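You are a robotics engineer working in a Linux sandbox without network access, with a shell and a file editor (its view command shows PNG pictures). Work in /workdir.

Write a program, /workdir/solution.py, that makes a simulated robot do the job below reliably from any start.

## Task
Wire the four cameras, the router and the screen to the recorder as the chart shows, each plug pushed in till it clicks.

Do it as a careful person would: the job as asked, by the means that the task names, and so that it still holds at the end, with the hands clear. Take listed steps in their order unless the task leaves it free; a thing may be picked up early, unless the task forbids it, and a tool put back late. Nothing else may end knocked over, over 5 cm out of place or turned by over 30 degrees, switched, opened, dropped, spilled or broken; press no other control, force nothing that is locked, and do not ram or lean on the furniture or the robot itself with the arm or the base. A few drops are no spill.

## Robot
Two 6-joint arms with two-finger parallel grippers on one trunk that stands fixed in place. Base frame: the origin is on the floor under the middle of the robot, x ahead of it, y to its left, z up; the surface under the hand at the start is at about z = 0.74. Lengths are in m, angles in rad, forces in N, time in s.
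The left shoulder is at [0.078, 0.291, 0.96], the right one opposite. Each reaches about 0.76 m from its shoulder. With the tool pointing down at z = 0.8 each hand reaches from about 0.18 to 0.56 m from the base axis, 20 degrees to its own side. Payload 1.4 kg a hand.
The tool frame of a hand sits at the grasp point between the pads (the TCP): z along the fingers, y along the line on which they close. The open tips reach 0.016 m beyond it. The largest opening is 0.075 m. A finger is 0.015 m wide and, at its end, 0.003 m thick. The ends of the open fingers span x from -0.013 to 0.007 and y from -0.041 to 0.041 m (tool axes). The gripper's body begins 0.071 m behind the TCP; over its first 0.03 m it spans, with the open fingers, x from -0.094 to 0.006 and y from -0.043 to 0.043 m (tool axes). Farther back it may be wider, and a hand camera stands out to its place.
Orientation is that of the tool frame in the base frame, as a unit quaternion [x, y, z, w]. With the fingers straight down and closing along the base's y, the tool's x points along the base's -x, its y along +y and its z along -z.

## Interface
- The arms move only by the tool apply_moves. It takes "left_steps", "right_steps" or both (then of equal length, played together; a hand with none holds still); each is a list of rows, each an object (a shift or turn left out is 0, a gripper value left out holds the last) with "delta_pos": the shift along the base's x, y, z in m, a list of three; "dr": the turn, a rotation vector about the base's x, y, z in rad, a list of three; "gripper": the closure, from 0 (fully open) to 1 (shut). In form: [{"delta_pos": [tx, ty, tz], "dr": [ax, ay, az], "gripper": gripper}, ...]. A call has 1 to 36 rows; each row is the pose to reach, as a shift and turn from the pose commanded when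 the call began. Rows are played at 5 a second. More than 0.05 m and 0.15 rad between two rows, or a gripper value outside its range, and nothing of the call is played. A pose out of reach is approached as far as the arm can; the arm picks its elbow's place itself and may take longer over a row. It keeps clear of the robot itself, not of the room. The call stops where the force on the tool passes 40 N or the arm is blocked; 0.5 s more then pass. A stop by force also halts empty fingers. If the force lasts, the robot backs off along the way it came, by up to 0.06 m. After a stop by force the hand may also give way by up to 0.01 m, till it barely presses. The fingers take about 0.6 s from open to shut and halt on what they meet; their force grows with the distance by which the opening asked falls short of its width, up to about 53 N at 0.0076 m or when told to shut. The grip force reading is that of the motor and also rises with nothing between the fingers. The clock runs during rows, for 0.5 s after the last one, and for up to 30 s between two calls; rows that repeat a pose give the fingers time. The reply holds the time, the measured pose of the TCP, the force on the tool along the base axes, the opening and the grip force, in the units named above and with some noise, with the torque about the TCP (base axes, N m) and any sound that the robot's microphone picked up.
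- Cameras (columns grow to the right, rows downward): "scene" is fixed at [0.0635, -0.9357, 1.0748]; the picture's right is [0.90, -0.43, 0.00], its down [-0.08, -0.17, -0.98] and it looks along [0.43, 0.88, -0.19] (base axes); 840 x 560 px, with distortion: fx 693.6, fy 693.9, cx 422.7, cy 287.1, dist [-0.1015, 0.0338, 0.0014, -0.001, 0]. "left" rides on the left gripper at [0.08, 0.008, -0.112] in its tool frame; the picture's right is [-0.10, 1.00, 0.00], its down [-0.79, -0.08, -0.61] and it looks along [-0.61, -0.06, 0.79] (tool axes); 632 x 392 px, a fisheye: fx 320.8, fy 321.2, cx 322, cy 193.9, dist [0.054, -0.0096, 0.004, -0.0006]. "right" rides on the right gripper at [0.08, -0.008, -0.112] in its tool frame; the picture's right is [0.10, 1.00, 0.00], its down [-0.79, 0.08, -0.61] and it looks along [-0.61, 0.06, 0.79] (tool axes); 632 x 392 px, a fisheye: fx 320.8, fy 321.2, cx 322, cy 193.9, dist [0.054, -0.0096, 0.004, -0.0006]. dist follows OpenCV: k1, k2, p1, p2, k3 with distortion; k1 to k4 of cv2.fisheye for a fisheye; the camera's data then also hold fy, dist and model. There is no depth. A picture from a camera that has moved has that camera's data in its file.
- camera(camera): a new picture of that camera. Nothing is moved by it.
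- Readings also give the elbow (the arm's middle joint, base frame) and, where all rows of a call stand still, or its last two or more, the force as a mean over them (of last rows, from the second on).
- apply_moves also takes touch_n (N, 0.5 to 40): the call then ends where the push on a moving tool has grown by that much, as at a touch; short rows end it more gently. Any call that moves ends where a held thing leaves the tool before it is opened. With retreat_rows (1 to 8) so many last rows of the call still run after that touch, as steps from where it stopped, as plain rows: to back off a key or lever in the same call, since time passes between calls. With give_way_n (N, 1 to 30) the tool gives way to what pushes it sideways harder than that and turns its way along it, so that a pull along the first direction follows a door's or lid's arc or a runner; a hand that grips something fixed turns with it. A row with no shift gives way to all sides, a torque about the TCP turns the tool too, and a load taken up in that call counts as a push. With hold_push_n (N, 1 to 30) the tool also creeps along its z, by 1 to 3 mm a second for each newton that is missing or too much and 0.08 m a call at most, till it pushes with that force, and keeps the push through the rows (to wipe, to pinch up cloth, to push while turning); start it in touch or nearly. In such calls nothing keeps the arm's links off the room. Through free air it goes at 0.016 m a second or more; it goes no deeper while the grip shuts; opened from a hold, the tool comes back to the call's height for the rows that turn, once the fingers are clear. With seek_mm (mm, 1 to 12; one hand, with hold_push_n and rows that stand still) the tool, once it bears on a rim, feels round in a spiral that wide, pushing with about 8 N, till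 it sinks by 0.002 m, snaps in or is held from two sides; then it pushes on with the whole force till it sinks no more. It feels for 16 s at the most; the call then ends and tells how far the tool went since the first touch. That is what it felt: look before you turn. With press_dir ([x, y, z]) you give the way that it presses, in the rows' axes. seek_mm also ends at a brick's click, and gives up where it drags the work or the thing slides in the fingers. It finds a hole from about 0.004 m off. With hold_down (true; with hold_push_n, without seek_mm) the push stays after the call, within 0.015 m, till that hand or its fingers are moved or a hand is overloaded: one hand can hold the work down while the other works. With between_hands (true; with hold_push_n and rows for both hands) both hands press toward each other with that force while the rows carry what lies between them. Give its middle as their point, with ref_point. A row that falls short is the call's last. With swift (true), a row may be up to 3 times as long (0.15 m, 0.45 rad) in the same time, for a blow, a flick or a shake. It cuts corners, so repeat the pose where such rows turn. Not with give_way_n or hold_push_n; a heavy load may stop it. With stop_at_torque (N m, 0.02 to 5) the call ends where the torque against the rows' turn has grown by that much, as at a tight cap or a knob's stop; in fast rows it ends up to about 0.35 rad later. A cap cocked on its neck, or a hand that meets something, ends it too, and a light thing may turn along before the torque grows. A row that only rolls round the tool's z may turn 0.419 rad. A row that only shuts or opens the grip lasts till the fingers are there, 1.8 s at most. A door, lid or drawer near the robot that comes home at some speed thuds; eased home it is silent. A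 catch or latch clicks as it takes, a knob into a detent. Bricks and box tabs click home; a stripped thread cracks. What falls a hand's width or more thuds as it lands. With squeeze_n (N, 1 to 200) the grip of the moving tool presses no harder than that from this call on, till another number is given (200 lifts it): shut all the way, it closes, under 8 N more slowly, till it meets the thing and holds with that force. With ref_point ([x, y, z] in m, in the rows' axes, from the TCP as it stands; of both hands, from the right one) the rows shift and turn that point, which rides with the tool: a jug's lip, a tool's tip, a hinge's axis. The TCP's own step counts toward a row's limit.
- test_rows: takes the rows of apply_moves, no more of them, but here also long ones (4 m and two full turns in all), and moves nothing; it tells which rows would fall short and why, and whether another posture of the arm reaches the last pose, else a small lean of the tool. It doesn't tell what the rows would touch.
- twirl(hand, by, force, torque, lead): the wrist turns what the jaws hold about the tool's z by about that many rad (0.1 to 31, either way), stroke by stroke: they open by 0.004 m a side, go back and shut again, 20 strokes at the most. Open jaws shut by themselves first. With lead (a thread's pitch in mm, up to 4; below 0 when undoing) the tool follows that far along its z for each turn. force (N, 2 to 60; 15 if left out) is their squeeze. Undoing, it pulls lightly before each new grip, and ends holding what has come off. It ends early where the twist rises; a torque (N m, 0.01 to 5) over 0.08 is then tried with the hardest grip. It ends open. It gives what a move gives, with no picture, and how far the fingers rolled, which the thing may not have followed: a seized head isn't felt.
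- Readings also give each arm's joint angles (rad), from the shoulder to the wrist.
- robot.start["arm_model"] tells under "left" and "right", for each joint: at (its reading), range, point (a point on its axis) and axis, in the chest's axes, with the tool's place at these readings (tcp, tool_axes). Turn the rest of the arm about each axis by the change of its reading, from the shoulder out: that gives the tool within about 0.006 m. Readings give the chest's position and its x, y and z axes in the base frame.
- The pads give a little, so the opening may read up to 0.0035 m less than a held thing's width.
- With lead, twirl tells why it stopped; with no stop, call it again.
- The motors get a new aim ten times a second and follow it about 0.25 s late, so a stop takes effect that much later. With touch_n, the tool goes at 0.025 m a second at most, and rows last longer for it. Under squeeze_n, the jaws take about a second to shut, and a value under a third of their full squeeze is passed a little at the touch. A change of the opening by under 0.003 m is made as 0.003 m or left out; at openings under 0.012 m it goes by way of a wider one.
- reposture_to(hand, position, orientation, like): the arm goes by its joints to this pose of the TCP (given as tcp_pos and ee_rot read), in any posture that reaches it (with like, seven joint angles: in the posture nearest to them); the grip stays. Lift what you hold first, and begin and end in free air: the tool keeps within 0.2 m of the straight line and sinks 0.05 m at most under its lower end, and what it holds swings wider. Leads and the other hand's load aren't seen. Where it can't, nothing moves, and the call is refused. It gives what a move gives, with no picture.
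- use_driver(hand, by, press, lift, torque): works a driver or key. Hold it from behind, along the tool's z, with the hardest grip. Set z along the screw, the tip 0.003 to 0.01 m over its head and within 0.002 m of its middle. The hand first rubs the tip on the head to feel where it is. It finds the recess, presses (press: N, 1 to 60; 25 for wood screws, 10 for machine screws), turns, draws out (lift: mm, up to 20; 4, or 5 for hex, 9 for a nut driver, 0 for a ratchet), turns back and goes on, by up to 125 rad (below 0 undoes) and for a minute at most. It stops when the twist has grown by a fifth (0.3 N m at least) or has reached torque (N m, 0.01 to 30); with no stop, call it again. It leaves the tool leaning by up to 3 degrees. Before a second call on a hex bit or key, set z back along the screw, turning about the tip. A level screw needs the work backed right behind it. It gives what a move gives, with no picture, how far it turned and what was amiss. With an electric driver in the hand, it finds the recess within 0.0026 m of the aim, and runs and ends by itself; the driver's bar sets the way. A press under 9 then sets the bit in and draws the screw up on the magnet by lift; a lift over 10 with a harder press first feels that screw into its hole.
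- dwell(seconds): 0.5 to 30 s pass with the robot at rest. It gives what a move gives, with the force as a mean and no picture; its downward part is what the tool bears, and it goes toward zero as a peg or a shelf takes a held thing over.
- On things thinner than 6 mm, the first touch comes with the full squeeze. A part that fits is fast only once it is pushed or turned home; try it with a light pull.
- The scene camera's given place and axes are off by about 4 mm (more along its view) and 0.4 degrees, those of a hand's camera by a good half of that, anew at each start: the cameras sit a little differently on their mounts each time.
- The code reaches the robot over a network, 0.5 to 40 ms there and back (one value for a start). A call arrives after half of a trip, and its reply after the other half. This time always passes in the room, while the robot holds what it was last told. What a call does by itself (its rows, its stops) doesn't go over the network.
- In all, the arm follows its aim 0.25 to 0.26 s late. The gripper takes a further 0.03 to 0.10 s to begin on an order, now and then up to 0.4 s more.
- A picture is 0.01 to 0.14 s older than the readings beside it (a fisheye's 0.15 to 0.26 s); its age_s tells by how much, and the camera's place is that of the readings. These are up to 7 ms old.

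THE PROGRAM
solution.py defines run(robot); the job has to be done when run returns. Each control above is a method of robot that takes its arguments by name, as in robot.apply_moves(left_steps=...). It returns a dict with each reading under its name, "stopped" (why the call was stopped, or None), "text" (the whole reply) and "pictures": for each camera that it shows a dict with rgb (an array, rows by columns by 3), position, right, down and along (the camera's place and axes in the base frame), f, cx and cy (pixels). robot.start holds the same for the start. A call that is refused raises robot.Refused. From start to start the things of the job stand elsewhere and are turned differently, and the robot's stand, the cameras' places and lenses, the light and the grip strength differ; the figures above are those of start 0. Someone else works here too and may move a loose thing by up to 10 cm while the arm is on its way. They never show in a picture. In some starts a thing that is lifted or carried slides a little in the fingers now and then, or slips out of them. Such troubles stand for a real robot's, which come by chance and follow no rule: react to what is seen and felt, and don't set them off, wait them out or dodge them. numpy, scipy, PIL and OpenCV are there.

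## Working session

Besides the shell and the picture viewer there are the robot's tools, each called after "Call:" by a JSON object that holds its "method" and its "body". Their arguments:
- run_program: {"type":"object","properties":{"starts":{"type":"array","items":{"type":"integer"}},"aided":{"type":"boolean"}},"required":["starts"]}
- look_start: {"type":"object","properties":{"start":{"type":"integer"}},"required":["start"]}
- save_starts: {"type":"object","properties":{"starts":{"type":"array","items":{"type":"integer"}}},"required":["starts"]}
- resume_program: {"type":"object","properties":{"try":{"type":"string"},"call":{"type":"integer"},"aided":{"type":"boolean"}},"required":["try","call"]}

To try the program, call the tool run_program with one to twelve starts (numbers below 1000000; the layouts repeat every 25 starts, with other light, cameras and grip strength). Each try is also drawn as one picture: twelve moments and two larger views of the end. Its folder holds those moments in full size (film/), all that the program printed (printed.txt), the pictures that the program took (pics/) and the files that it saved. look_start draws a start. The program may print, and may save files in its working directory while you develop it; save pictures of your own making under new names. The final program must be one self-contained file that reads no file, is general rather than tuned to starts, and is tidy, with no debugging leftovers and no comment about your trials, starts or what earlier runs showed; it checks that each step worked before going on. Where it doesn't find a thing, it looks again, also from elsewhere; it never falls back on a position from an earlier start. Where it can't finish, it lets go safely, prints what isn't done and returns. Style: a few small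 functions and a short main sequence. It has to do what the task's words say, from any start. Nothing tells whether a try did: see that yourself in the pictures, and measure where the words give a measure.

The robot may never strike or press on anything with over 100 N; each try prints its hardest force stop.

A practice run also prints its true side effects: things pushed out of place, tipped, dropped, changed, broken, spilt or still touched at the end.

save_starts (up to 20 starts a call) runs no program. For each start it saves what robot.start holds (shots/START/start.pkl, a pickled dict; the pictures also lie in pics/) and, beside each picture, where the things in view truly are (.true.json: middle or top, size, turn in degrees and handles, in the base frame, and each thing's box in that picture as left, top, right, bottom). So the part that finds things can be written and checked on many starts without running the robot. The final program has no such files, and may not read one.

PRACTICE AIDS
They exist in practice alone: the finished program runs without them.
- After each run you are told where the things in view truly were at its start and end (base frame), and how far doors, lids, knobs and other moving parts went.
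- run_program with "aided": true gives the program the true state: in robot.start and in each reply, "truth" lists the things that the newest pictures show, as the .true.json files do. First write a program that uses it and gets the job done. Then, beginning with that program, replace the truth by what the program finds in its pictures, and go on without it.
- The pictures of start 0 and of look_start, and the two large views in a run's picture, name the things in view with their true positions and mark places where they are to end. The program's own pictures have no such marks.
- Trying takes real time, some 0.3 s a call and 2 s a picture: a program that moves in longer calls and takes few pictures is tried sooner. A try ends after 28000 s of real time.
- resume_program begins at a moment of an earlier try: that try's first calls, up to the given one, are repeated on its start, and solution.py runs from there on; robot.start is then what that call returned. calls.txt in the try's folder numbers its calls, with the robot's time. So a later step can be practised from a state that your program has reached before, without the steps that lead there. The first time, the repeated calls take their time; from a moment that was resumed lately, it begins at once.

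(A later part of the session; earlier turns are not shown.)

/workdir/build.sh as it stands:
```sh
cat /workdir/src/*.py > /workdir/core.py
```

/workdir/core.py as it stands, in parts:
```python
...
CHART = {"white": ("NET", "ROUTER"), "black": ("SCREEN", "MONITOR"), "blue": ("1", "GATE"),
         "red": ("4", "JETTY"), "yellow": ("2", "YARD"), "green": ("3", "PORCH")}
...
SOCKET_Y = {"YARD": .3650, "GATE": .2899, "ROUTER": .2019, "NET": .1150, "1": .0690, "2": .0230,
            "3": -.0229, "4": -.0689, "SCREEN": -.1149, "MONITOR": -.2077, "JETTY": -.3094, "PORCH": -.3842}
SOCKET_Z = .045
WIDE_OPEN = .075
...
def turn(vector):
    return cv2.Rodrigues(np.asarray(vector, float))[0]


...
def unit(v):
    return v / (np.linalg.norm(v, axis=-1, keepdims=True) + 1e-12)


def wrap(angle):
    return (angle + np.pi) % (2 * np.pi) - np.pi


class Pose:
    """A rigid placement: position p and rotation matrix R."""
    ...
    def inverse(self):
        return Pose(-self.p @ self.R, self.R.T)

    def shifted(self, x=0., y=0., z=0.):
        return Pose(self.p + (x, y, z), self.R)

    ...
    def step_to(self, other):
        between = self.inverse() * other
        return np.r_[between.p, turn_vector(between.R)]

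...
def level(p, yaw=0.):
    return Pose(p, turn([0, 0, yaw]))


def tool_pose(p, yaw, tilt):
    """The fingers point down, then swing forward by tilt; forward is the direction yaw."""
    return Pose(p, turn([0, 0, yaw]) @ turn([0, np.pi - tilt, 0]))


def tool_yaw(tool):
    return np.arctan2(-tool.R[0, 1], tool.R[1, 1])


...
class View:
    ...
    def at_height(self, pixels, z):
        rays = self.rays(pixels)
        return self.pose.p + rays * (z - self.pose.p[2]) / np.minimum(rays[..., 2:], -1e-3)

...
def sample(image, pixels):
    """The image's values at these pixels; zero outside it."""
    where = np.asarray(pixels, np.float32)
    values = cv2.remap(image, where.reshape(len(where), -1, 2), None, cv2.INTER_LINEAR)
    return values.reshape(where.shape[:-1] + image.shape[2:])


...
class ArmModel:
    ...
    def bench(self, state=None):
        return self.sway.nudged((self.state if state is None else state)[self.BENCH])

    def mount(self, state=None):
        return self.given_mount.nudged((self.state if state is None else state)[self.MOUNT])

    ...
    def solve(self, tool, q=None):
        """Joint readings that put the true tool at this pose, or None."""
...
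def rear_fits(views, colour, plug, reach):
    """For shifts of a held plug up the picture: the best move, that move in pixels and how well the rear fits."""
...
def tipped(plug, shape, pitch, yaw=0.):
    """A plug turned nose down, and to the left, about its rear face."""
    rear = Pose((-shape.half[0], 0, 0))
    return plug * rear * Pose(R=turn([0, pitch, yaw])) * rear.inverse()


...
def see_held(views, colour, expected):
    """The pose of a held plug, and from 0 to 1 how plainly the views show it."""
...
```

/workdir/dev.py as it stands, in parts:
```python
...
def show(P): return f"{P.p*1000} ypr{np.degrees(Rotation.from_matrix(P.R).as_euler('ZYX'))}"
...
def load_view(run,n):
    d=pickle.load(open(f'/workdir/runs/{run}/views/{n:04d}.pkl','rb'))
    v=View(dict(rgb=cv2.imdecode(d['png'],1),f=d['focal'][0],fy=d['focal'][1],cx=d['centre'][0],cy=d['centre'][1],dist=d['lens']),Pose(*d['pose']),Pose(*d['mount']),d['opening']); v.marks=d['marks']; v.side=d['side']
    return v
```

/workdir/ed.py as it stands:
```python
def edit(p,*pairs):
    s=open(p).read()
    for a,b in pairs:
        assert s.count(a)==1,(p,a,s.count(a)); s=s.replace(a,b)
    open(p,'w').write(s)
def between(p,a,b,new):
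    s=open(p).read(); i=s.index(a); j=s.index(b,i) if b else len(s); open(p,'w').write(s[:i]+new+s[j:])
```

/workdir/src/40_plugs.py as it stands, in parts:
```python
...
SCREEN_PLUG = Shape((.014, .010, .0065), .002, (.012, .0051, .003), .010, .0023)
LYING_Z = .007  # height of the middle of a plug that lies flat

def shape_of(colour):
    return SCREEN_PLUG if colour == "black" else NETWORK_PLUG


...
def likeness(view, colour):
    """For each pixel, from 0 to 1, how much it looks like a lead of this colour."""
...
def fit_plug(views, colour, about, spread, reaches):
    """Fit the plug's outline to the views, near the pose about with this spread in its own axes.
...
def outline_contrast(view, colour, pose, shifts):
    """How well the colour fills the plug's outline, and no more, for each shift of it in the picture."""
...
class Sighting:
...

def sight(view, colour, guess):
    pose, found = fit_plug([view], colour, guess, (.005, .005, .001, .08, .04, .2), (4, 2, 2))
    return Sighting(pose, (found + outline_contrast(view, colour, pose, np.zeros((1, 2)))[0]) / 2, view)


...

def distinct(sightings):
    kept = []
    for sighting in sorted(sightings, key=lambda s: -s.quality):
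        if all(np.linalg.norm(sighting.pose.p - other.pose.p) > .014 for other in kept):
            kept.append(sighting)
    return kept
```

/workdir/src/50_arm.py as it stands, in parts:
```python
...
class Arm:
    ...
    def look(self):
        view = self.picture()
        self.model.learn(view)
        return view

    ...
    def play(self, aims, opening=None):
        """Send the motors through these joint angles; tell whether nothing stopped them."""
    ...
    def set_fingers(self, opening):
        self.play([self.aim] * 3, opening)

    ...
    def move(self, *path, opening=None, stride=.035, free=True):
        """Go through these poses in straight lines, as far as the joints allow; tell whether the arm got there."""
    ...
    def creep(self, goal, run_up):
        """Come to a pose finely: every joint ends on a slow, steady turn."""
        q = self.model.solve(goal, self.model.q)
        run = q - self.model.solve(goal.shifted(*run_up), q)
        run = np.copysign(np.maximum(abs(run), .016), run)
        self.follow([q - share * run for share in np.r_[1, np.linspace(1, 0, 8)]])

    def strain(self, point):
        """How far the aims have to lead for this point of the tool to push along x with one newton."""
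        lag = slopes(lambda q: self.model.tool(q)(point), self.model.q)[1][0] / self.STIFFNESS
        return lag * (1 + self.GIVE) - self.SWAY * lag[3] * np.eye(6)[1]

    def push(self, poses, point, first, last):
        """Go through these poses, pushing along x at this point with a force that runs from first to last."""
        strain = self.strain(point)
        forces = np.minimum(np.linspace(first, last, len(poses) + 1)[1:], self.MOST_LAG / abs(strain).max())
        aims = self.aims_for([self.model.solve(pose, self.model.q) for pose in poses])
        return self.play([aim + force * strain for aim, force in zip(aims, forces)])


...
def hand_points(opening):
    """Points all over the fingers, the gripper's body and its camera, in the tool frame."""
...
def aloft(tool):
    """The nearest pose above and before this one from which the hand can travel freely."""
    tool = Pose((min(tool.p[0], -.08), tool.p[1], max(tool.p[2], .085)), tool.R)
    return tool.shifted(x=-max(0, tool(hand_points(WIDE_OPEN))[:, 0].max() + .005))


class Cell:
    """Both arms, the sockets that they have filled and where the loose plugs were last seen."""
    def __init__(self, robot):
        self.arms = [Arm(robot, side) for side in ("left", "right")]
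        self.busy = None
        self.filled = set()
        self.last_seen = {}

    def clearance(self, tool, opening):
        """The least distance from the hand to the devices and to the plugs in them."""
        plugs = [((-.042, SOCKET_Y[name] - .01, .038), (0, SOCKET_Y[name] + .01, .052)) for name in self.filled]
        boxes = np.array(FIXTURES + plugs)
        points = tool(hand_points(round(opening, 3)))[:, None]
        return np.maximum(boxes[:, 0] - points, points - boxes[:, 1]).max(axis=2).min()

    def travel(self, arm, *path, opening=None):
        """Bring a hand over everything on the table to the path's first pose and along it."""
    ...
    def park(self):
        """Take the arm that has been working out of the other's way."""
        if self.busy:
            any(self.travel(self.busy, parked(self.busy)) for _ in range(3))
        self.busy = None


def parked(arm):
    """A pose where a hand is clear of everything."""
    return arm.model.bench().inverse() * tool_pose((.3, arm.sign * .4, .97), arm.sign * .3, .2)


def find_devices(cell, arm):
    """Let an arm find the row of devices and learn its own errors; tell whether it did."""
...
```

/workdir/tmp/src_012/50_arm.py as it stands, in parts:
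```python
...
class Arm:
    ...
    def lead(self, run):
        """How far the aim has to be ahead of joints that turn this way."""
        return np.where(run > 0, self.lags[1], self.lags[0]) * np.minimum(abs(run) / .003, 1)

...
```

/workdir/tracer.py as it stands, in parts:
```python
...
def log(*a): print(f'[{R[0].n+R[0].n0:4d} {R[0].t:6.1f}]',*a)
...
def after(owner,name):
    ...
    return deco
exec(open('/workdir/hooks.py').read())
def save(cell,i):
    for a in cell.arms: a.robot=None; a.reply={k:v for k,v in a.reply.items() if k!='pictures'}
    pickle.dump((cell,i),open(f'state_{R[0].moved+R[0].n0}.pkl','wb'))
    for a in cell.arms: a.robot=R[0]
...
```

```bash
cd /workdir && python - <<'E'
from ed import *
between('src/40_plugs.py',"def sight(","def distinct",'''def best_fills(view, colour, spot, yaws, steps):
    """For a plug that lies near this spot, and for each yaw: how well it can fit, and where."""
    scale = np.linalg.norm(spot - view.pose.p) / view.focal[0]
    shifts = np.array(list(product(steps / scale, repeat=2)))
    scores = np.array([outline_contrast(view, colour, level(spot, yaw), shifts) for yaw in yaws])
    return scores.max(axis=1), view.at_height(view.pixels(spot) + shifts[scores.argmax(axis=1)], LYING_Z)


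def sight(view, colour, spot, yaw):
    """Fit a plug that lies about so."""
    yaws = yaw + np.linspace(-.16, .16, 5)
    scores, places = best_fills(view, colour, spot, yaws, np.linspace(-.004, .004, 9))
    guess = level(places[scores.argmax()], yaws[scores.argmax()])
    pose, found = fit_plug([view], colour, guess, (.005, .005, .0003, .05, .02, .2), (3, 2))
    return Sighting(pose, (found + outline_contrast(view, colour, pose, np.zeros((1, 2)))[0]) / 2, view)


def spot_plugs(view, colour, near=None):
    """Loose plugs of this colour that the view shows on the table, the clearest first."""
    mask = (likeness(view, colour) * view.clear > .5).astype(np.uint8)
    thickness = cv2.distanceTransform(np.pad(cv2.medianBlur(mask, 3), 1), cv2.DIST_L2, 5)[1:-1, 1:-1]
    rows, columns = np.nonzero((thickness > 2.9) & (thickness >= cv2.dilate(thickness, np.ones((7, 7)))))
    spots = view.at_height(np.c_[columns, rows], LYING_Z)
    scale = np.linalg.norm(spots - view.pose.p, axis=1) / view.focal[0]
    radius = thickness[rows, columns] * scale
    likely = (radius > .0042) & (radius < .015) & (spots[:, 0] < -.005) & (spots[:, 0] > -.4) & (scale < .0015)
    if near is not None:
        likely &= np.linalg.norm(spots - near, axis=1) < .035
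    yaws = np.linspace(-np.pi, np.pi, 24, endpoint=False)
    tried, sightings = [], []
    for spot in spots[likely][np.argsort(-radius[likely])]:
        if len(tried) > 11 or any(np.linalg.norm(spot - other) < .012 for other in tried):
            continue
        tried.append(spot)
        scores, places = best_fills(view, colour, spot, yaws, np.linspace(-.009, .009, 11))
        for i in (scores.argmax(), max((scores.argmax() + np.arange(11, 14)) % 24, key=lambda i: scores[i])):
            if scores[i] > max(.45, scores.max() - .15):
                sightings.append(sight(view, colour, places[i], yaws[i]))
    return distinct([s for s in sightings if s.quality > .55 and s.pose.p[0] < -.005])


''')
edit('src/40_plugs.py',("LYING_Z = .007 ","LYING_Z = .0065 "))
E
cat > src/60_pick.py <<'E'
# ---------------------------------------------------------------- finding and taking a plug

class Setback(Exception):
    """A step did not work; the plug has to be looked for anew."""


def survey(cell, colour, socket, wanted, skip):
    """Look over the table, from one place after another, till this many loose plugs of the lead are seen."""
    likely = cell.last_seen.get(colour, np.array([-.15, np.copysign(.1, SOCKET_Y[socket])]))
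    spots = sorted(product((-.17, -.23, -.29), (-.3, -.18, -.06, .06, .18, .3)),
                   key=lambda spot: np.linalg.norm((spot - likely + (.06, 0)) * (2, 1)))
    sightings, cell.views = [], []
    for count, (x, y) in enumerate(spots[skip % 4:] + spots[:skip % 4]):
        arm = cell.arms[y + SOCKET_Y[socket] / 3 - .1 * (cell.busy is cell.arms[1]) + .1 * (cell.busy is cell.arms[0]) < 0]
        if cell.travel(arm, tool_pose((x, y, .14), 0, .3), opening=WIDE_OPEN):
            cell.views.append(arm.look())
            sightings = distinct(sightings + spot_plugs(cell.views[-1], colour))
        if sum(s.quality > .7 for s in sightings) >= wanted or (sightings and count >= 3):
            break
    if not sightings:
        raise Setback("no loose plug is in sight")
    cell.last_seen[colour] = sightings[0].pose.p[:2]
    return sightings[:wanted]


def plug_for(socket, colour, sightings):
    """Of a lead's loose plugs, the one that reaches this socket without looping the lead."""
    forward = sum(s.pose.R[:, 0] for s in sightings)
    from_right = sorted(sightings, key=lambda s: np.cross(forward, s.pose.p)[2])
    return from_right[-1] if socket == max(CHART[colour], key=SOCKET_Y.get) else from_right[0]


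def clutter(views, points, but=None):
    """For points on the table, how surely a lead lies there; a half where no view tells."""
    result = np.full(np.shape(points)[:-1], .5)
    for view in views:
        pixels = view.pixels(points)
        leads = np.max([sample(likeness(view, colour), pixels) for colour in CHART if colour != but], axis=0)
        result = np.where(sample(view.clear, pixels) > .5, leads, result)
    return result


def at_socket(socket, colour, depth):
    """The pose of a plug whose nose is this deep in the socket."""
    shape = shape_of(colour)
    return Pose((depth - shape.nose - shape.half[0], SOCKET_Y[socket], SOCKET_Z))


PAD = np.array([0, 0, .012])  # the spot between the fingertips that holds a plug's middle
BEST_TILT = .72


def grip_on(along=0., yaw=0., tilt=BEST_TILT):
    """The tool in a plug's frame."""
    return tool_pose((along, 0, 0), yaw, tilt) * Pose(-PAD)


def can_plug_in(cell, arm, grip, colour, socket, margin):
    """Whether this arm, with its tool placed so on the plug, can bring the plug home."""
    along, _, above = grip(PAD)
    if not (abs(along) < .0075 and above < .0045 and grip.R[0, 2] > .3 and grip.R[1, 1] > 0):
        return False
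    home, before = (at_socket(socket, colour, depth) * grip for depth in (shape_of(colour).nose, -.05))
    return cell.clearance(home, .026) > margin and min(arm.leeway(home), arm.leeway(aloft(before))) > .1


@dataclass
class Grasp:
    arm: Arm
    grip: Pose
    opening: float
    lean: float = 0.    # roll and yaw of the hand against the lying plug, to keep off the devices;
    twist: float = 0.   # the plug comes round to the fingers as they shut

    def tool(self, plug, above=0.):
        """The tool at the lying plug, or this far back along its way in."""
        leaning = level(plug.p, plug.heading + self.twist) * Pose(R=turn([self.lean, 0, 0]))
        tool, up = leaning * self.grip, leaning.R[:, 2]
        sunk = max(0, -tool(hand_points(round(self.opening, 3)))[:, 2].min())
        return tool.shifted(*(above + sunk / up[2]) * up)


def finger_clutter(sighting, colour, along, opening):
    """How much lies where the fingertips would come down and close, at this place along the plug."""
    across = np.arange(shape_of(colour).half[1] + .004, opening / 2 + .006, .0015)
    spots = [(along + x, side * y, -.003) for x in np.linspace(-.008, .008, 9) for y in across for side in (-1, 1)]
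    return clutter([sighting.view], level(sighting.pose.p, sighting.pose.heading)(spots)).sum() / 100


def best_grasp(cell, sighting, colour, socket, attempt):
    """The plainest way to take the plug; after failed attempts chance has a say, so that others get their turn."""
    chance = np.random.default_rng(attempt)
    plug, width = sighting.pose, 2 * shape_of(colour).half[1]
    places = sorted((6 * finger_clutter(sighting, colour, along, width + gap) + (along / .008) ** 2 + 40 * (.018 - gap)
                     + .3 * attempt * chance.random(), along, width + gap)
                    for along in (0, -.004, .004, -.009, .009) for gap in (.018, .012, .008))
    stances = sorted((2 * abs(tilt - BEST_TILT) + 4 * abs(lean) + 2 * abs(twist) + yaw / 2 + 5 * (yaw > 0 or tilt < .4)
                      + .2 * attempt * chance.random(), yaw, tilt, lean, twist)
                     for yaw, tilt, lean, twist in product((0, np.pi), (BEST_TILT, .6, .5, .4, .2, 0, -.3),
                                                           (0, -.15, .15, -.35, .35), (0, -.15, .15, -.3, .3)))
    best = np.inf, None
    for (plainness, yaw, tilt, lean, twist), arm in product(stances, cell.arms):
        for cost, along, opening in places:
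            cost += plainness + .3 * (arm is not cell.busy)
            grasp = Grasp(arm, grip_on(along, yaw, tilt), opening + .01 * abs(twist), lean, twist)
            if cost > best[0]:
                break
            room = min(cell.clearance(grasp.tool(plug, above), grasp.opening) for above in (0, .03, .06))
            if room < .003:
                continue
            leeway = min(arm.leeway(grasp.tool(plug)), arm.leeway(aloft(grasp.tool(plug))))
            if leeway > .06:
                hindered = yaw == 0 and tilt >= .4 and not can_plug_in(cell, arm, grasp.grip, colour, socket, .003)
                cost += 5 * hindered + 8 * max(0, .2 - leeway) + 100 * max(0, .007 - room)
                best = min(best, (cost, grasp), key=lambda option: option[0])
            break
    if best[1] is None:
        raise Setback("no hand can get at the plug")
    return best[1]


def look_closely(cell, grasp, sighting, colour):
    """See the plug again from right above it."""
    plug = sighting.pose
    above = tool_pose((*plug.p[:2], .09), tool_yaw(grasp.tool(plug)), .25)
    if not any(cell.travel(grasp.arm, aloft(pose), opening=.06) for pose in (above, grasp.tool(plug))):
        raise Setback("the way to the plug is barred")
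    cell.views.append(grasp.arm.look())
    again = [s for s in spot_plugs(cell.views[-1], colour, plug.p) if np.linalg.norm(s.pose.p - plug.p) < .018]
    if not again:
        raise Setback("the plug is not where it was seen")
    return again[0]


def set_down(grasp, plug):
    """Lower the hand round the plug till the fingertips just touch the table."""
    arm, plug = grasp.arm, plug.shifted(z=-.003)
    goal = grasp.tool(plug, -.001)
    arm.move(grasp.tool(plug, .012), goal, stride=.005, free=False)
    miss = goal.p - arm.tool.p
    if np.linalg.norm(miss) > .002:
        arm.move(goal.shifted(*np.clip(miss, -.003, .003)), free=False)


def take(cell, sighting, colour, socket, attempt):
    """Grip the plug and lift it."""
    sighting = look_closely(cell, best_grasp(cell, sighting, colour, socket, attempt), sighting, colour)
    grasp = best_grasp(cell, sighting, colour, socket, attempt)
    arm, plug = grasp.arm, level(sighting.pose.p, sighting.pose.heading)
    if not cell.travel(arm, grasp.tool(plug, .06), grasp.tool(plug, .025), opening=grasp.opening):
        raise Setback("the way to the plug is barred")
    refined, found = fit_plug([sighting.view, arm.look()], colour, plug, (.004, .004, .002, .04, .04, .1), (5, 3, 2))
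    plug = refined if found > .45 else plug
    set_down(grasp, plug)
    place = arm.tool.inverse()(plug.p)
    arm.set_fingers(0)
    held = Held(arm, colour, Pose(place * (1, 0, 1), grasp.grip.R.T))
    if not held.gripped():
        arm.set_fingers(max(grasp.opening, arm.opening + .006))
        arm.move(grasp.tool(plug, .05), stride=.015)
        raise Setback("the fingers did not close on the plug alone")
    arm.move(grasp.tool(plug, .04), stride=.015)
    return held


class Held:
    """A plug between the fingers, and where it sits there."""

    def __init__(self, arm, colour, in_tool):
        self.arm, self.colour, self.shape = arm, colour, shape_of(colour)
        self.in_camera = self.as_gripped = arm.model.mount().inverse() * in_tool
        self.views = []

    @property
    def grip(self):
        return (self.arm.model.mount() * self.in_camera).inverse()

    @property
    def nose(self):
        """The tip of the nose in the tool frame."""
        return self.grip.inverse()((self.shape.half[0] + self.shape.nose, 0, 0))

    def gripped(self):
        return self.arm.squeeze > 15 and .0095 < self.arm.opening < 2 * self.shape.half[1] + .003

    def check(self):
        if not self.gripped():
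            raise Setback("the plug slipped out of the fingers")

    def on_edge(self):
        return self.arm.opening < 2 * self.shape.half[2] + .0005

    def measure(self):
        """See where the plug sits in the fingers; tell whether it sits well and was seen well."""
        plug, plainness = see_held(self.views, self.colour, self.as_gripped)
        if plainness > .35:
            self.in_camera = plug
        return plainness > .35 and -.25 < self.as_gripped.step_to(plug)[4] < .14

    def move_on(self, length):
        """Take the plug to sit this much farther forward, on the same line of sight."""
        sight_line = unit(self.in_camera.p)
        shift = sight_line * length / (sight_line @ self.in_camera.R[:, 0])
        self.in_camera, self.as_gripped = self.in_camera.shifted(*shift), self.as_gripped.shifted(*shift)
        self.measure()

    def slip(self, view):
        """How far the plug's rear has moved in the fingers since it was measured."""
        moves, _, scores = rear_fits([view], self.colour, self.in_camera, .009)
        return moves[(scores - .06 * (np.linalg.norm(moves, axis=1) > .002)).argmax()]


def places_to_lay(cell, held, socket, near, others):
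    """Poses for a plug, best first: on bare table, near this pose, and handy for the arm that will plug it in."""
    taker = next((arm for arm in [held.arm] + cell.arms if can_plug_in(cell, arm, grip_on(), held.colour, socket, 0)),
                 held.arm)
    shoulder = taker.model.bench().inverse()(taker.model.points[0])
    x, y, yaw = np.array(list(product(np.arange(-.25, -.08, .012), np.arange(-.2, .201, .0125), np.arange(-3, 3.1, .3)))).T
    footprint = np.array([a + 1j * b for a in np.arange(-.024, .025, .006) for b in np.arange(-.024, .025, .004)])
    spots = (x + 1j * y)[:, None] + np.exp(1j * yaw)[:, None] * footprint
    cost = 10 * clutter(cell.views, np.dstack([spots.real, spots.imag, np.full(spots.shape, .003)]), held.colour).mean(axis=1)
    cost += 10 * np.hypot(x - near.p[0], y - near.p[1]) + .6 * abs(wrap(yaw - near.heading))
    cost += 3 * np.maximum(0, abs(wrap(yaw - np.arctan2(y - shoulder[1], x - shoulder[0]))) - .7)
    cost += 40 * np.maximum(0, abs(y - shoulder[1]) - .38)
    for other in others:
        cost += 60 * np.maximum(0, .045 - np.hypot(x - other.pose.p[0], y - other.pose.p[1]))
    return (level((x[k], y[k], LYING_Z + .001), yaw[k]) for k in np.argsort(cost))


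def lay_down(cell, held, socket, near, others):
    """Lay the plug down where it can be taken better; one that was gripped on edge is rolled flat."""
    arm, barred = held.arm, []
    for plug, roll in product(places_to_lay(cell, held, socket, near, others), (.9, -.9) if held.on_edge() else (0,)):
        if barred.count((round(plug.heading, 2), roll)) > 5:
            continue
        grasp = Grasp(arm, held.grip, arm.opening + .01, roll)
        if cell.clearance(grasp.tool(plug), grasp.opening) > .01 and arm.leeway(grasp.tool(plug)) > .1 \
                and cell.travel(arm, grasp.tool(plug).shifted(z=.02)):
            arm.move(grasp.tool(plug), stride=.006, free=False)
            cell.last_seen[held.colour] = plug.p[:2]
            break
        barred.append((round(plug.heading, 2), roll))
    arm.set_fingers(arm.opening + .012)
    arm.move(arm.tool.shifted(z=.04), stride=.012)


E
cat > src/70_insert.py <<'E'
# ---------------------------------------------------------------- plugging in

def nose_error(held, socket):
    """Where the nose is, from the middle of the socket's mouth."""
    return held.arm.tool(held.nose) - (0, SOCKET_Y[socket], SOCKET_Z)


def inspect(cell, held):
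    """See the plug against two patches of the table; tell whether it sits well in the fingers."""
    arm, held.views = held.arm, []
    (x, y, _), yaw = arm.tool.p, tool_yaw(arm.tool)
    for z, tilt, swing in ((.085, .3, 0), (.1, .4, .25)):
        heading = yaw - np.copysign(swing, yaw)
        pose = tool_pose((min(x, -.05 - .12 * np.cos(heading)), y, z), heading, tilt)
        cell.travel(arm, aloft(pose)) or cell.travel(arm, aloft(Pose(pose.p, arm.tool.R)))
        held.check()
        held.views.append(arm.look())
    return not held.on_edge() and held.measure()


def feed(held, socket, offset, depth, force):
    """Bring the nose straight forward to this depth, or lightly against what it meets on the way."""
    arm, error = held.arm, nose_error(held, socket)
    goals = [arm.tool.shifted(*(x, *offset) - error) for x in np.linspace(error[0], depth, 10)[1:]]
    aims = [arm.aim + arm.model.solve(goal, arm.model.q) - arm.model.q for goal in goals]
    arm.play(aims + [aims[-1] + share * force * arm.strain(held.nose) for share in (.5, 1, 1)])
    held.check()


def feel_front(held, socket, aside):
    """Touch the device beside the socket, to learn how far the nose stands out; tell whether it was felt."""
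    feed(held, socket, (aside, 0), .008, 2)
    held.arm.look()
    depth = nose_error(held, socket)[0]
    held.move_on(-depth)
    return abs(depth) < .01


def line_up(held, socket, offset):
    """Bring the nose to just before the socket's mouth; tell whether the plug still sits as it did."""
    arm = held.arm
    for _ in range(4):
        arm.creep(at_socket(socket, held.colour, -.004).shifted(0, *offset) * held.grip, (-.016, 0, 0))
        held.check()
        if np.linalg.norm(held.slip(arm.look())) > .0013:
            return False
        if all(abs(nose_error(held, socket)[1:] - offset) < (.0006, .001)):
            break
    return True


def enter(held, socket, offset):
    """Feed the nose in; if too high, it slides down the front into the socket.  Tell whether it may be in."""
    feed(held, socket, offset, .01, 2)
    depth, _, height = nose_error(held, socket)
    return depth > .001 and abs(height) < .004


def square_up(held, socket):
    """With the nose in the socket, take the plug to lie on the line from its rear face to the socket's middle."""
    held.check()
    held.in_camera = held.in_camera.shifted(*held.slip(held.arm.look()))
    pitch = nose_error(held, socket)[2] / (2 * held.shape.half[0] + held.shape.nose)
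    held.in_camera = tipped(held.in_camera, held.shape, .7 * pitch)
    return abs(pitch) < .12


def rocked(held, plug, angle):
    """Poses of the tool that rock the plug once about its nose, up and down and a little from side to side."""
    nose = Pose((held.shape.half[0] + held.shape.nose, 0, 0))
    phases = np.linspace(0, 2 * np.pi, 11 if angle else 5)[1:]
    turns = [Pose(R=turn([0, angle * np.sin(phase), angle / 2 * np.sin(2 * phase)])) for phase in phases]
    return [plug * nose * rock * nose.inverse() * held.grip for rock in turns]


def press_home(held, socket):
    """Push ever harder till the plug clicks; tell whether it did."""
    arm, clicks, force = held.arm, held.arm.clicks, 2
    for harder, rock in ((6, 0), (10, 0), (13, 0), (16, 0), (16, .03), (19, .03), (22, .04), (24, .02)):
        if arm.clicks > clicks or not square_up(held, socket):
            break
        plug = at_socket(socket, held.colour, nose_error(held, socket)[0] + .002)
        force = harder * arm.push(rocked(held, plug, rock), held.nose, force, harder)
        if not force or (force >= 10 and nose_error(held, socket)[0] < .001):
            break
    arm.push([arm.tool] * 5, held.nose, force, 0)
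    return arm.clicks > clicks


def draw_out(held, socket):
    """Draw the nose straight back from the socket, pulling harder while it sticks; tell whether it came free."""
    arm, force = held.arm, 0
    for harder in (0, -4, -8, -12, -16):
        poses = [at_socket(socket, held.colour, depth) * held.grip
                 for depth in np.linspace(nose_error(held, socket)[0] if harder == 0 else -.014, -.014, 6)]
        arm.push(poses, held.nose, force, harder)
        force = harder
        if nose_error(held, socket)[0] < -.003:
            break
    arm.push([arm.tool] * 3, held.nose, 0, 0)
    return nose_error(held, socket)[0] < -.003


def let_go(arm):
    arm.set_fingers(arm.opening + .012)
    arm.move(arm.tool.shifted(x=-.012, z=.035), stride=.012)


def plug_in(cell, held, socket):
    """Carry the plug to its socket, push it home and let go; tell whether it clicked."""
    arm, aside = held.arm, -np.copysign(.009, SOCKET_Y[socket])
    for offset in ((0, .001), (0, .0025), (0, -.0005)):
        if not (inspect(cell, held) and can_plug_in(cell, arm, held.grip, held.colour, socket, -.001)):
            return False
        way = [at_socket(socket, held.colour, depth).shifted(y=aside) * held.grip for depth in (-.028, -.012)]
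        if not (cell.travel(arm, *way) and arm.look() and feel_front(held, socket, aside)):
            continue
        if line_up(held, socket, offset) and enter(held, socket, offset) and press_home(held, socket):
            let_go(arm)
            cell.filled.add(socket)
            arm.look()
            return True
        draw_out(held, socket)
    return False


E
cat > src/80_main.py <<'E'
# ---------------------------------------------------------------- the job

def connect(cell, colour, socket, stage_at=None):
    """Plug a loose end of the lead into this socket; with stage_at, only lay it ready near that spot."""
    for attempt in range(4):
        try:
            sightings = survey(cell, colour, socket, len(set(CHART[colour]) - cell.filled), attempt // 2)
            sighting = plug_for(socket, colour, sightings)
            held = take(cell, sighting, colour, socket, attempt)
            if not stage_at and plug_in(cell, held, socket):
                return
            others = [other for other in sightings if other is not sighting]
            lay_down(cell, held, socket, level((*stage_at, 0)) if stage_at else sighting.pose, others)
            if stage_at:
                return
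        except Setback as setback:
            print(f"{colour} lead to {socket}: {setback}")


def run(robot):
    cell = Cell(robot)
    for arm in cell.arms:
        arm.move(parked(arm))
    if all(find_devices(cell, arm) for arm in cell.arms):
        for step in STEPS:
            connect(cell, *step)
        cell.park()
    for socket in sorted(set(SOCKET_Y) - cell.filled):
        print(f"not done: no plug is home in {socket}")


STEPS = [("white", "ROUTER"), ("white", "NET"), ("black", "MONITOR"), ("black", "SCREEN"), ("yellow", "2"),
         ("yellow", "YARD", (-.21, 0)), ("red", "4"), ("red", "JETTY"), ("yellow", "YARD"),
         ("blue", "GATE"), ("blue", "1"), ("green", "PORCH"), ("green", "3")]
E
python - <<'E'
from ed import *
edit('src/50_arm.py',("        self.last_seen = {}\n","        self.last_seen = {}\n        self.views = []\n"))
edit('tracer.py',("def save(cell,i):\n","def save(cell,i):\n    cell.views=[]\n"))
open('hooks.py','a').write('''@after(core.Held,'move_on')
def _(r,h,l): log('felt %.1f'%(l*1000))
@after(core,'draw_out')
def _(r,h,s): log('drawn',r,nose_error(h,s)*1000)
''')
E
sh build.sh; cat > t16.py <<'E'
from dev import *
cell=pickle.load(open('runs/013_start4/state_14.pkl','rb'))[0]; cell.views=[]
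for a in cell.arms: a.model.sway=Pose()
v=load_view('013_start4',18)
for c,so in [s[:2] for s in STEPS]:
    S=spot_plugs(v,c); s=plug_for(so,c,S); t=time.time(); g=best_grasp(cell,s,c,so,0)
    print(c,so,show(s.pose),g.arm.side,g.grip(PAD)*1000,'tilt %.2f'%np.arcsin(g.grip.R[0,2]),g.grip.R[1,1]<0,g.lean,g.twist,'%.3f'%g.opening,can_plug_in(cell,g.arm,g.grip,c,so,.003),'%.1fs'%(time.time()-t))
cell.views=[v]; t=time.time(); h=Held(g.arm,'green',g.grip.inverse()); print(show(next(places_to_lay(cell,h,'YARD',s.pose,S[:1]))),time.time()-t)
E
python t16.py
```

```text
white ROUTER [-37.4  68.5   6.3] ypr[-104.5    1.1   -1.8] left [0. 0. 0.] tilt 0.72 False 0.15 0.3 0.027 True 2.5s
white NET [-75.8  79.5   6.4] ypr[-109.7   -2.2   -3.3] left [0. 0. 0.] tilt 0.72 False 0 0.15 0.036 True 0.2s
black MONITOR [ -33.  -132.5    6.4] ypr[90.  -0.5  2. ] right [4. 0. 0.] tilt 0.72 False 0 -0.3 0.031 True 0.3s
black SCREEN [ -73.  -132.4    6.4] ypr[89.7 -0.1  4.2] right [4. 0. 0.] tilt 0.72 False 0 0 0.038 True 0.1s
yellow 2 [-125.7  -59.8    6.4] ypr[95.2 -0.6  4.5] right [4. 0. 0.] tilt 0.72 False 0 0 0.034 True 0.1s
yellow YARD [-166.7  -67.4    6.5] ypr[98.5 -1.8 -0.4] right [0. 0. 0.] tilt 0.72 False 0 0 0.034 False 2.6s
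red 4 [-124.3   52.3    6.3] ypr[-92.6  -0.9  -2.9] left [0. 0. 0.] tilt 0.72 False 0 0 0.034 False 2.0s
red JETTY [-164.8   54.4    6.4] ypr[-89.5   0.1  -1.5] left [0. 0. 0.] tilt 0.72 False 0 0 0.034 False 1.5s
yellow YARD [-166.7  -67.4    6.5] ypr[98.5 -1.8 -0.4] right [0. 0. 0.] tilt 0.72 False 0 0 0.034 False 6.1s
blue GATE [-217.8  107.6    6.5] ypr[-123.1    0.    -0.4] left [0. 0. 0.] tilt 0.72 False 0 0 0.028 False 2.4s
blue 1 [-244.5  125.9    6.5] ypr[-114.8   -0.2    0.7] left [-4.  0.  0.] tilt 0.72 False 0 0 0.028 True 0.0s
green PORCH [-216.6  -54.8    6.6] ypr[104.3  -0.    1.2] right [0. 0. 0.] tilt 0.72 False 0 0 0.034 False 4.4s
green 3 [-253.8  -58.3    6.5] ypr[108.8  -0.    0.9] right [0. 0. 0.] tilt 0.72 False 0 0 0.024 True 0.1s
[-214.    12.5    7.5] ypr[-17.2   0.    0. ] 0.9664187431335449
```

```bash
cd /workdir && python - <<'E'
from ed import *
between('src/60_pick.py',"    stances = sorted(","    if best[1] is None",'''    stances = sorted((2 * abs(tilt - BEST_TILT) + 4 * abs(lean) + 2 * abs(twist) + yaw / 2 + .2 * attempt * chance.random(),
                      yaw, tilt, lean, twist)
                     for yaw, tilt, lean, twist in product((0, np.pi), (BEST_TILT, .62, .5, .4, .2, 0, -.3),
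                                                           (0, -.15, .15, -.35, .35), (0, -.15, .15, -.3, .3)))
    direct = lru_cache(None)(lambda arm, *grip: can_plug_in(cell, arm, grip_on(*grip), colour, socket, .004))
    best = np.inf, None
    for (plainness, yaw, tilt, lean, twist), arm in product(stances, cell.arms):
        for cost, along, opening in places:
            cost += plainness + .3 * (arm is not cell.busy) + 5 * (not direct(arm, along, yaw, tilt))
            if cost > best[0]:
                continue
            grasp = Grasp(arm, grip_on(along, yaw, tilt), opening + .01 * abs(twist), lean, twist)
            room = min(cell.clearance(grasp.tool(plug, above), grasp.opening) for above in (0, .03, .06))
            leeway = min(arm.leeway(grasp.tool(plug)), arm.leeway(aloft(grasp.tool(plug)))) if room > .003 else 1
            if room < -.008 or leeway < .06:
                break
            cost += 8 * max(0, .2 - leeway) + 100 * max(0, .007 - room)
            if room > .003 and cost < best[0]:
                best = cost, grasp
''')
edit('src/60_pick.py',("BEST_TILT = .72","BEST_TILT = .76"))
E
sh build.sh; python t16.py; echo 620 > tmp/limit
```

```text
white ROUTER [-37.4  68.5   6.3] ypr[-104.5    1.1   -1.8] left [0. 0. 0.] tilt 0.76 False 0.15 0.3 0.027 True 1.3s
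white NET [-75.8  79.5   6.4] ypr[-109.7   -2.2   -3.3] left [0. 0. 0.] tilt 0.76 False 0 0.15 0.036 True 0.4s
black MONITOR [ -33.  -132.5    6.4] ypr[90.  -0.5  2. ] right [4. 0. 0.] tilt 0.76 False 0 -0.3 0.031 True 0.5s
black SCREEN [ -73.  -132.4    6.4] ypr[89.7 -0.1  4.2] right [4. 0. 0.] tilt 0.76 False 0 0 0.038 True 0.5s
yellow 2 [-125.7  -59.8    6.4] ypr[95.2 -0.6  4.5] right [4. 0. 0.] tilt 0.76 False 0 0 0.034 True 0.1s
yellow YARD [-166.7  -67.4    6.5] ypr[98.5 -1.8 -0.4] right [0. 0. 0.] tilt 0.76 False 0 0 0.034 False 1.4s
red 4 [-124.3   52.3    6.3] ypr[-92.6  -0.9  -2.9] left [0. 0. 0.] tilt 0.76 False 0 0 0.034 False 2.2s
red JETTY [-164.8   54.4    6.4] ypr[-89.5   0.1  -1.5] left [0. 0. 0.] tilt 0.76 False 0 0 0.034 False 0.7s
yellow YARD [-166.7  -67.4    6.5] ypr[98.5 -1.8 -0.4] right [0. 0. 0.] tilt 0.76 False 0 0 0.034 False 1.4s
blue GATE [-217.8  107.6    6.5] ypr[-123.1    0.    -0.4] left [0. 0. 0.] tilt 0.76 False 0 0 0.028 True 0.1s
blue 1 [-244.5  125.9    6.5] ypr[-114.8   -0.2    0.7] left [-4.  0.  0.] tilt 0.76 False 0 0 0.028 True 0.1s
green PORCH [-216.6  -54.8    6.6] ypr[104.3  -0.    1.2] right [0. 0. 0.] tilt 0.76 False 0 0 0.034 True 0.1s
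green 3 [-253.8  -58.3    6.5] ypr[108.8  -0.    0.9] right [0. 0. 0.] tilt 0.76 False 0 0 0.024 True 0.2s
[-214.    12.5    7.5] ypr[-17.2   0.    0. ] 0.6559653282165527
```

Call:
{"method": "run_program", "body": {"starts": [9,4,0,1,2]}}

```text
start 9: the program ran to its end; ended at 667 s after 422 calls; force stops 0; side effects: none; picture: runs/014_start9/film.png
truly, at the start (base frame, m): blue lead middle [0.356, 0.192, 0.743]; blue plug middle [0.304, 0.05, 0.746], turned 167.0 degrees; blue plug middle [0.343, 0.042, 0.746], turned 167.0 degrees; yellow lead middle [0.4, -0.244, 0.743]; yellow plug middle [0.384, -0.093, 0.746], turned 1.0 degrees; yellow plug middle [0.424, -0.097, 0.746], turned -2.0 degrees; green lead middle [0.279, -0.3, 0.743]; green plug middle [0.306, -0.151, 0.746], turned -18.0 degrees; green plug middle [0.344, -0.164, 0.746], turned -18.0 degrees; red lead middle [0.417, 0.163, 0.743]; red plug middle [0.384, 0.016, 0.746], turned 175.0 degrees; red plug middle [0.424, 0.012, 0.746], turned 175.0 degrees; white lead middle [0.503, 0.137, 0.743]; white plug middle [0.472, -0.006, 0.746], turned 166.0 degrees; white plug middle [0.511, -0.015, 0.746], turned 166.0 degrees; black lead middle [0.467, -0.244, 0.743]
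truly, at the end (base frame, m): blue lead middle [0.345, 0.253, 0.749]; blue plug middle [0.281, 0.075, 0.746], turned 169.0 degrees; blue plug middle [0.536, 0.25, 0.785], turned -90.0 degrees; yellow lead middle [0.423, 0.153, 0.76]; yellow plug middle [0.537, 0.324, 0.785], turned -90.0 degrees; yellow plug middle [0.536, -0.017, 0.785], turned -91.0 degrees; green lead middle [0.275, -0.301, 0.743]; green plug middle [0.311, -0.16, 0.746], turned -31.0 degrees; green plug middle [0.34, -0.162, 0.746], turned -15.0 degrees; red lead middle [0.403, -0.223, 0.763]; red plug middle [0.536, -0.35, 0.785], turned -90.0 degrees; red plug middle [0.536, -0.109, 0.785], turned -90.0 degrees; white lead middle [0.421, 0.184, 0.761]; white plug middle [0.536, 0.075, 0.785], turned -91.0 degrees; white plug middle [0.536, 0.162, 0.785], turned -91.0 degrees; black lead middle [0.39, -0.205, 0.762]

start 4: the program ran to its end; ended at 671 s after 439 calls; force stops 0; side effects: none; picture: runs/014_start4/film.png
truly, at the start (base frame, m): blue lead middle [0.346, 0.153, 0.744]; blue plug middle [0.254, 0.035, 0.746], turned 155.0 degrees; blue plug middle [0.281, 0.017, 0.747], turned 147.0 degrees; yellow lead middle [0.371, -0.301, 0.743]; yellow plug middle [0.332, -0.157, 0.746], turned 6.0 degrees; yellow plug middle [0.373, -0.149, 0.746], turned 3.0 degrees; green lead middle [0.302, -0.29, 0.743]; green plug middle [0.245, -0.147, 0.746], turned 19.0 degrees; green plug middle [0.282, -0.144, 0.746], turned 15.0 degrees; red lead middle [0.356, 0.112, 0.745]; red plug middle [0.334, -0.036, 0.746], turned -180.0 degrees; red plug middle [0.374, -0.039, 0.746], turned 178.0 degrees; white lead middle [0.461, 0.129, 0.744]; white plug middle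 [0.423, -0.011, 0.746], turned 163.0 degrees; white plug middle [0.461, -0.023, 0.746], turned 163.0 degrees; black lead middle [0.446, -0.371, 0.743]
truly, at the end (base frame, m): blue lead middle [0.309, 0.215, 0.749]; blue plug middle [0.25, 0.045, 0.746], turned 170.0 degrees; blue plug middle [0.486, 0.2, 0.785], turned -90.0 degrees; yellow lead middle [0.316, -0.127, 0.752]; yellow plug middle [0.3, 0.018, 0.746], turned -34.0 degrees; yellow plug middle [0.486, -0.067, 0.785], turned -90.0 degrees; green lead middle [0.301, -0.29, 0.743]; green plug middle [0.262, -0.144, 0.746], turned 7.0 degrees; green plug middle [0.282, -0.144, 0.746], turned 14.0 degrees; red lead middle [0.342, 0.1, 0.746]; red plug middle [0.279, -0.047, 0.748], turned 175.0 degrees; red plug middle [0.416, -0.043, 0.746], turned -155.0 degrees; white lead middle [0.418, 0.137, 0.762]; white plug middle [0.486, 0.025, 0.785], turned -91.0 degrees; white plug middle [0.486, 0.111, 0.785], turned -89.0 degrees; black lead middle [0.339, -0.253, 0.762]

start 0: the program ran to its end; ended at 675 s after 409 calls; force stops 0; side effects: none; picture: runs/014_start0/film.png
truly, at the start (base frame, m): blue lead middle [0.384, 0.187, 0.744]; blue plug middle [0.29, 0.068, 0.746], turned 152.0 degrees; blue plug middle [0.319, 0.052, 0.747], turned 147.0 degrees; yellow lead middle [0.401, -0.243, 0.743]; yellow plug middle [0.384, -0.092, 0.746], turned 0.0 degrees; yellow plug middle [0.424, -0.094, 0.746], turned -2.0 degrees; green lead middle [0.215, -0.191, 0.73]; green plug middle [0.288, -0.061, 0.747], turned -37.0 degrees; green plug middle [0.319, -0.085, 0.746], turned -38.0 degrees; red lead middle [0.4, 0.15, 0.745]; red plug middle [0.375, 0.003, 0.746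], turned 179.0 degrees; red plug middle [0.414, -0.002, 0.746], turned 179.0 degrees; white lead middle [0.503, 0.187, 0.744]; white plug middle [0.455, 0.048, 0.746], turned 163.0 degrees; white plug middle [0.493, 0.036, 0.746], turned 163.0 degrees; black lead middle [0.462, -0.288, 0.744]
truly, at the end (base frame, m): blue lead middle [0.388, 0.072, 0.746]; blue plug middle [0.248, 0.025, 0.746], turned 131.0 degrees; blue plug middle [0.294, -0.061, 0.747], turned 132.0 degrees; yellow lead middle [0.421, 0.152, 0.766]; yellow plug middle [0.536, 0.325, 0.785], turned -90.0 degrees; yellow plug middle [0.536, -0.017, 0.785], turned -91.0 degrees; green lead middle [0.213, -0.19, 0.729]; green plug middle [0.302, -0.077, 0.747], turned -53.0 degrees; green plug middle [0.32, -0.085, 0.747], turned -38.0 degrees; red lead middle [0.457, 0.066, 0.761]; red plug middle [0.416, 0.012, 0.75], turned -142.0 degrees; red plug middle [0.536, -0.109, 0.785], turned -92.0 degrees; white lead middle [0.42, 0.182, 0.769]; white plug middle [0.536, 0.076, 0.785], turned -92.0 degrees; white plug middle [0.536, 0.162, 0.785], turned -91.0 degrees; black lead middle [0.391, -0.209, 0.759]

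start 1: the program ran to its end; ended at 647 s after 454 calls; force stops 0; side effects: none; picture: runs/014_start1/film.png
truly, at the start (base frame, m): blue lead middle [0.255, 0.177, 0.743]; blue plug middle [0.262, 0.026, 0.746], turned -170.0 degrees; blue plug middle [0.301, 0.033, 0.746], turned -170.0 degrees; yellow lead middle [0.291, -0.381, 0.743]; yellow plug middle [0.328, -0.235, 0.746], turned -20.0 degrees; yellow plug middle [0.345, -0.244, 0.746], turned -13.0 degrees; green lead middle [0.378, -0.262, 0.748]; green plug middle [0.292, -0.142, 0.746], turned 28.0 degrees; green plug middle [0.327, -0.122, 0.746], turned 30.0 degrees; red lead middle [0.34, 0.11, 0.743]; red plug middle [0.325, -0.04, 0.746], turned -178.0 degrees; red plug middle [0.365, -0.039, 0.746], turned -178.0 degrees; white lead middle [0.446, 0.135, 0.743]; white plug middle [0.429, -0.01, 0.746], turned 172.0 degrees; white plug middle [0.468, -0.016, 0.746], turned 172.0 degrees; black lead middle [0.399, -0.277, 0.743]
truly, at the end (base frame, m): blue lead middle [0.255, 0.177, 0.743]; blue plug middle [0.262, 0.026, 0.746], turned -170.0 degrees; blue plug middle [0.301, 0.033, 0.746], turned -170.0 degrees; yellow lead middle [0.332, -0.131, 0.755]; yellow plug middle [0.331, 0.017, 0.75], turned -28.0 degrees; yellow plug middle [0.486, -0.067, 0.785], turned -90.0 degrees; green lead middle [0.302, -0.28, 0.746]; green plug middle [0.29, -0.136, 0.748], turned -9.0 degrees; green plug middle [0.373, -0.135, 0.746], turned -17.0 degrees; red lead middle [0.34, 0.11, 0.743]; red plug middle [0.325, -0.04, 0.747], turned -178.0 degrees; red plug middle [0.365, -0.039, 0.746], turned -178.0 degrees; white lead middle [0.34, 0.069, 0.763]; white plug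 middle [0.486, 0.025, 0.785], turned -90.0 degrees; white plug middle [0.486, 0.111, 0.785], turned -89.0 degrees; black lead middle [0.37, -0.291, 0.759]

start 2: the program ran to its end; ended at 622 s after 564 calls; force stops 0; side effects: none; picture: runs/014_start2/film.png
truly, at the start (base frame, m): blue lead middle [0.224, 0.17, 0.743]; blue plug middle [0.188, 0.023, 0.746], turned 174.0 degrees; blue plug middle [0.228, 0.019, 0.746], turned 174.0 degrees; yellow lead middle [0.261, -0.312, 0.744]; yellow plug middle [0.29, -0.163, 0.746], turned -19.0 degrees; yellow plug middle [0.322, -0.177, 0.746], turned -13.0 degrees; green lead middle [0.227, -0.254, 0.743]; green plug middle [0.203, -0.104, 0.746], turned 2.0 degrees; green plug middle [0.243, -0.106, 0.746], turned -4.0 degrees; red lead middle [0.291, 0.183, 0.743]; red plug middle [0.28, 0.033, 0.746], turned -177.0 degrees; red plug middle [0.32, 0.035, 0.746], turned -177.0 degrees; white lead middle [0.364, 0.238, 0.743]; white plug middle [0.361, 0.087, 0.746], turned -174.0 degrees; white plug middle [0.401, 0.091, 0.746], turned -174.0 degrees; black lead middle [0.344, -0.177, 0.743]
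truly, at the end (base frame, m): blue lead middle [0.225, 0.175, 0.743]; blue plug middle [0.179, 0.025, 0.746], turned 167.0 degrees; blue plug middle [0.224, 0.029, 0.746], turned 166.0 degrees; yellow lead middle [0.304, -0.114, 0.763]; yellow plug middle [0.374, -0.274, 0.759], turned -157.0 degrees; yellow plug middle [0.436, -0.017, 0.785], turned -90.0 degrees; green lead middle [0.191, -0.265, 0.743]; green plug middle [0.2, -0.12, 0.746], turned -17.0 degrees; green plug middle [0.268, -0.126, 0.746], turned -24.0 degrees; red lead middle [0.291, 0.183, 0.743]; red plug middle [0.28, 0.033, 0.746], turned -177.0 degrees; red plug middle [0.32, 0.035, 0.746], turned -177.0 degrees; white lead middle [0.29, 0.127, 0.762]; black lead middle [0.312, -0.252, 0.756]; black plug middle [0.434, -0.155, 0.785], turned -90.0 degrees; black plug middle [0.434, -0.248, 0.785], turned -90.0 degrees
```

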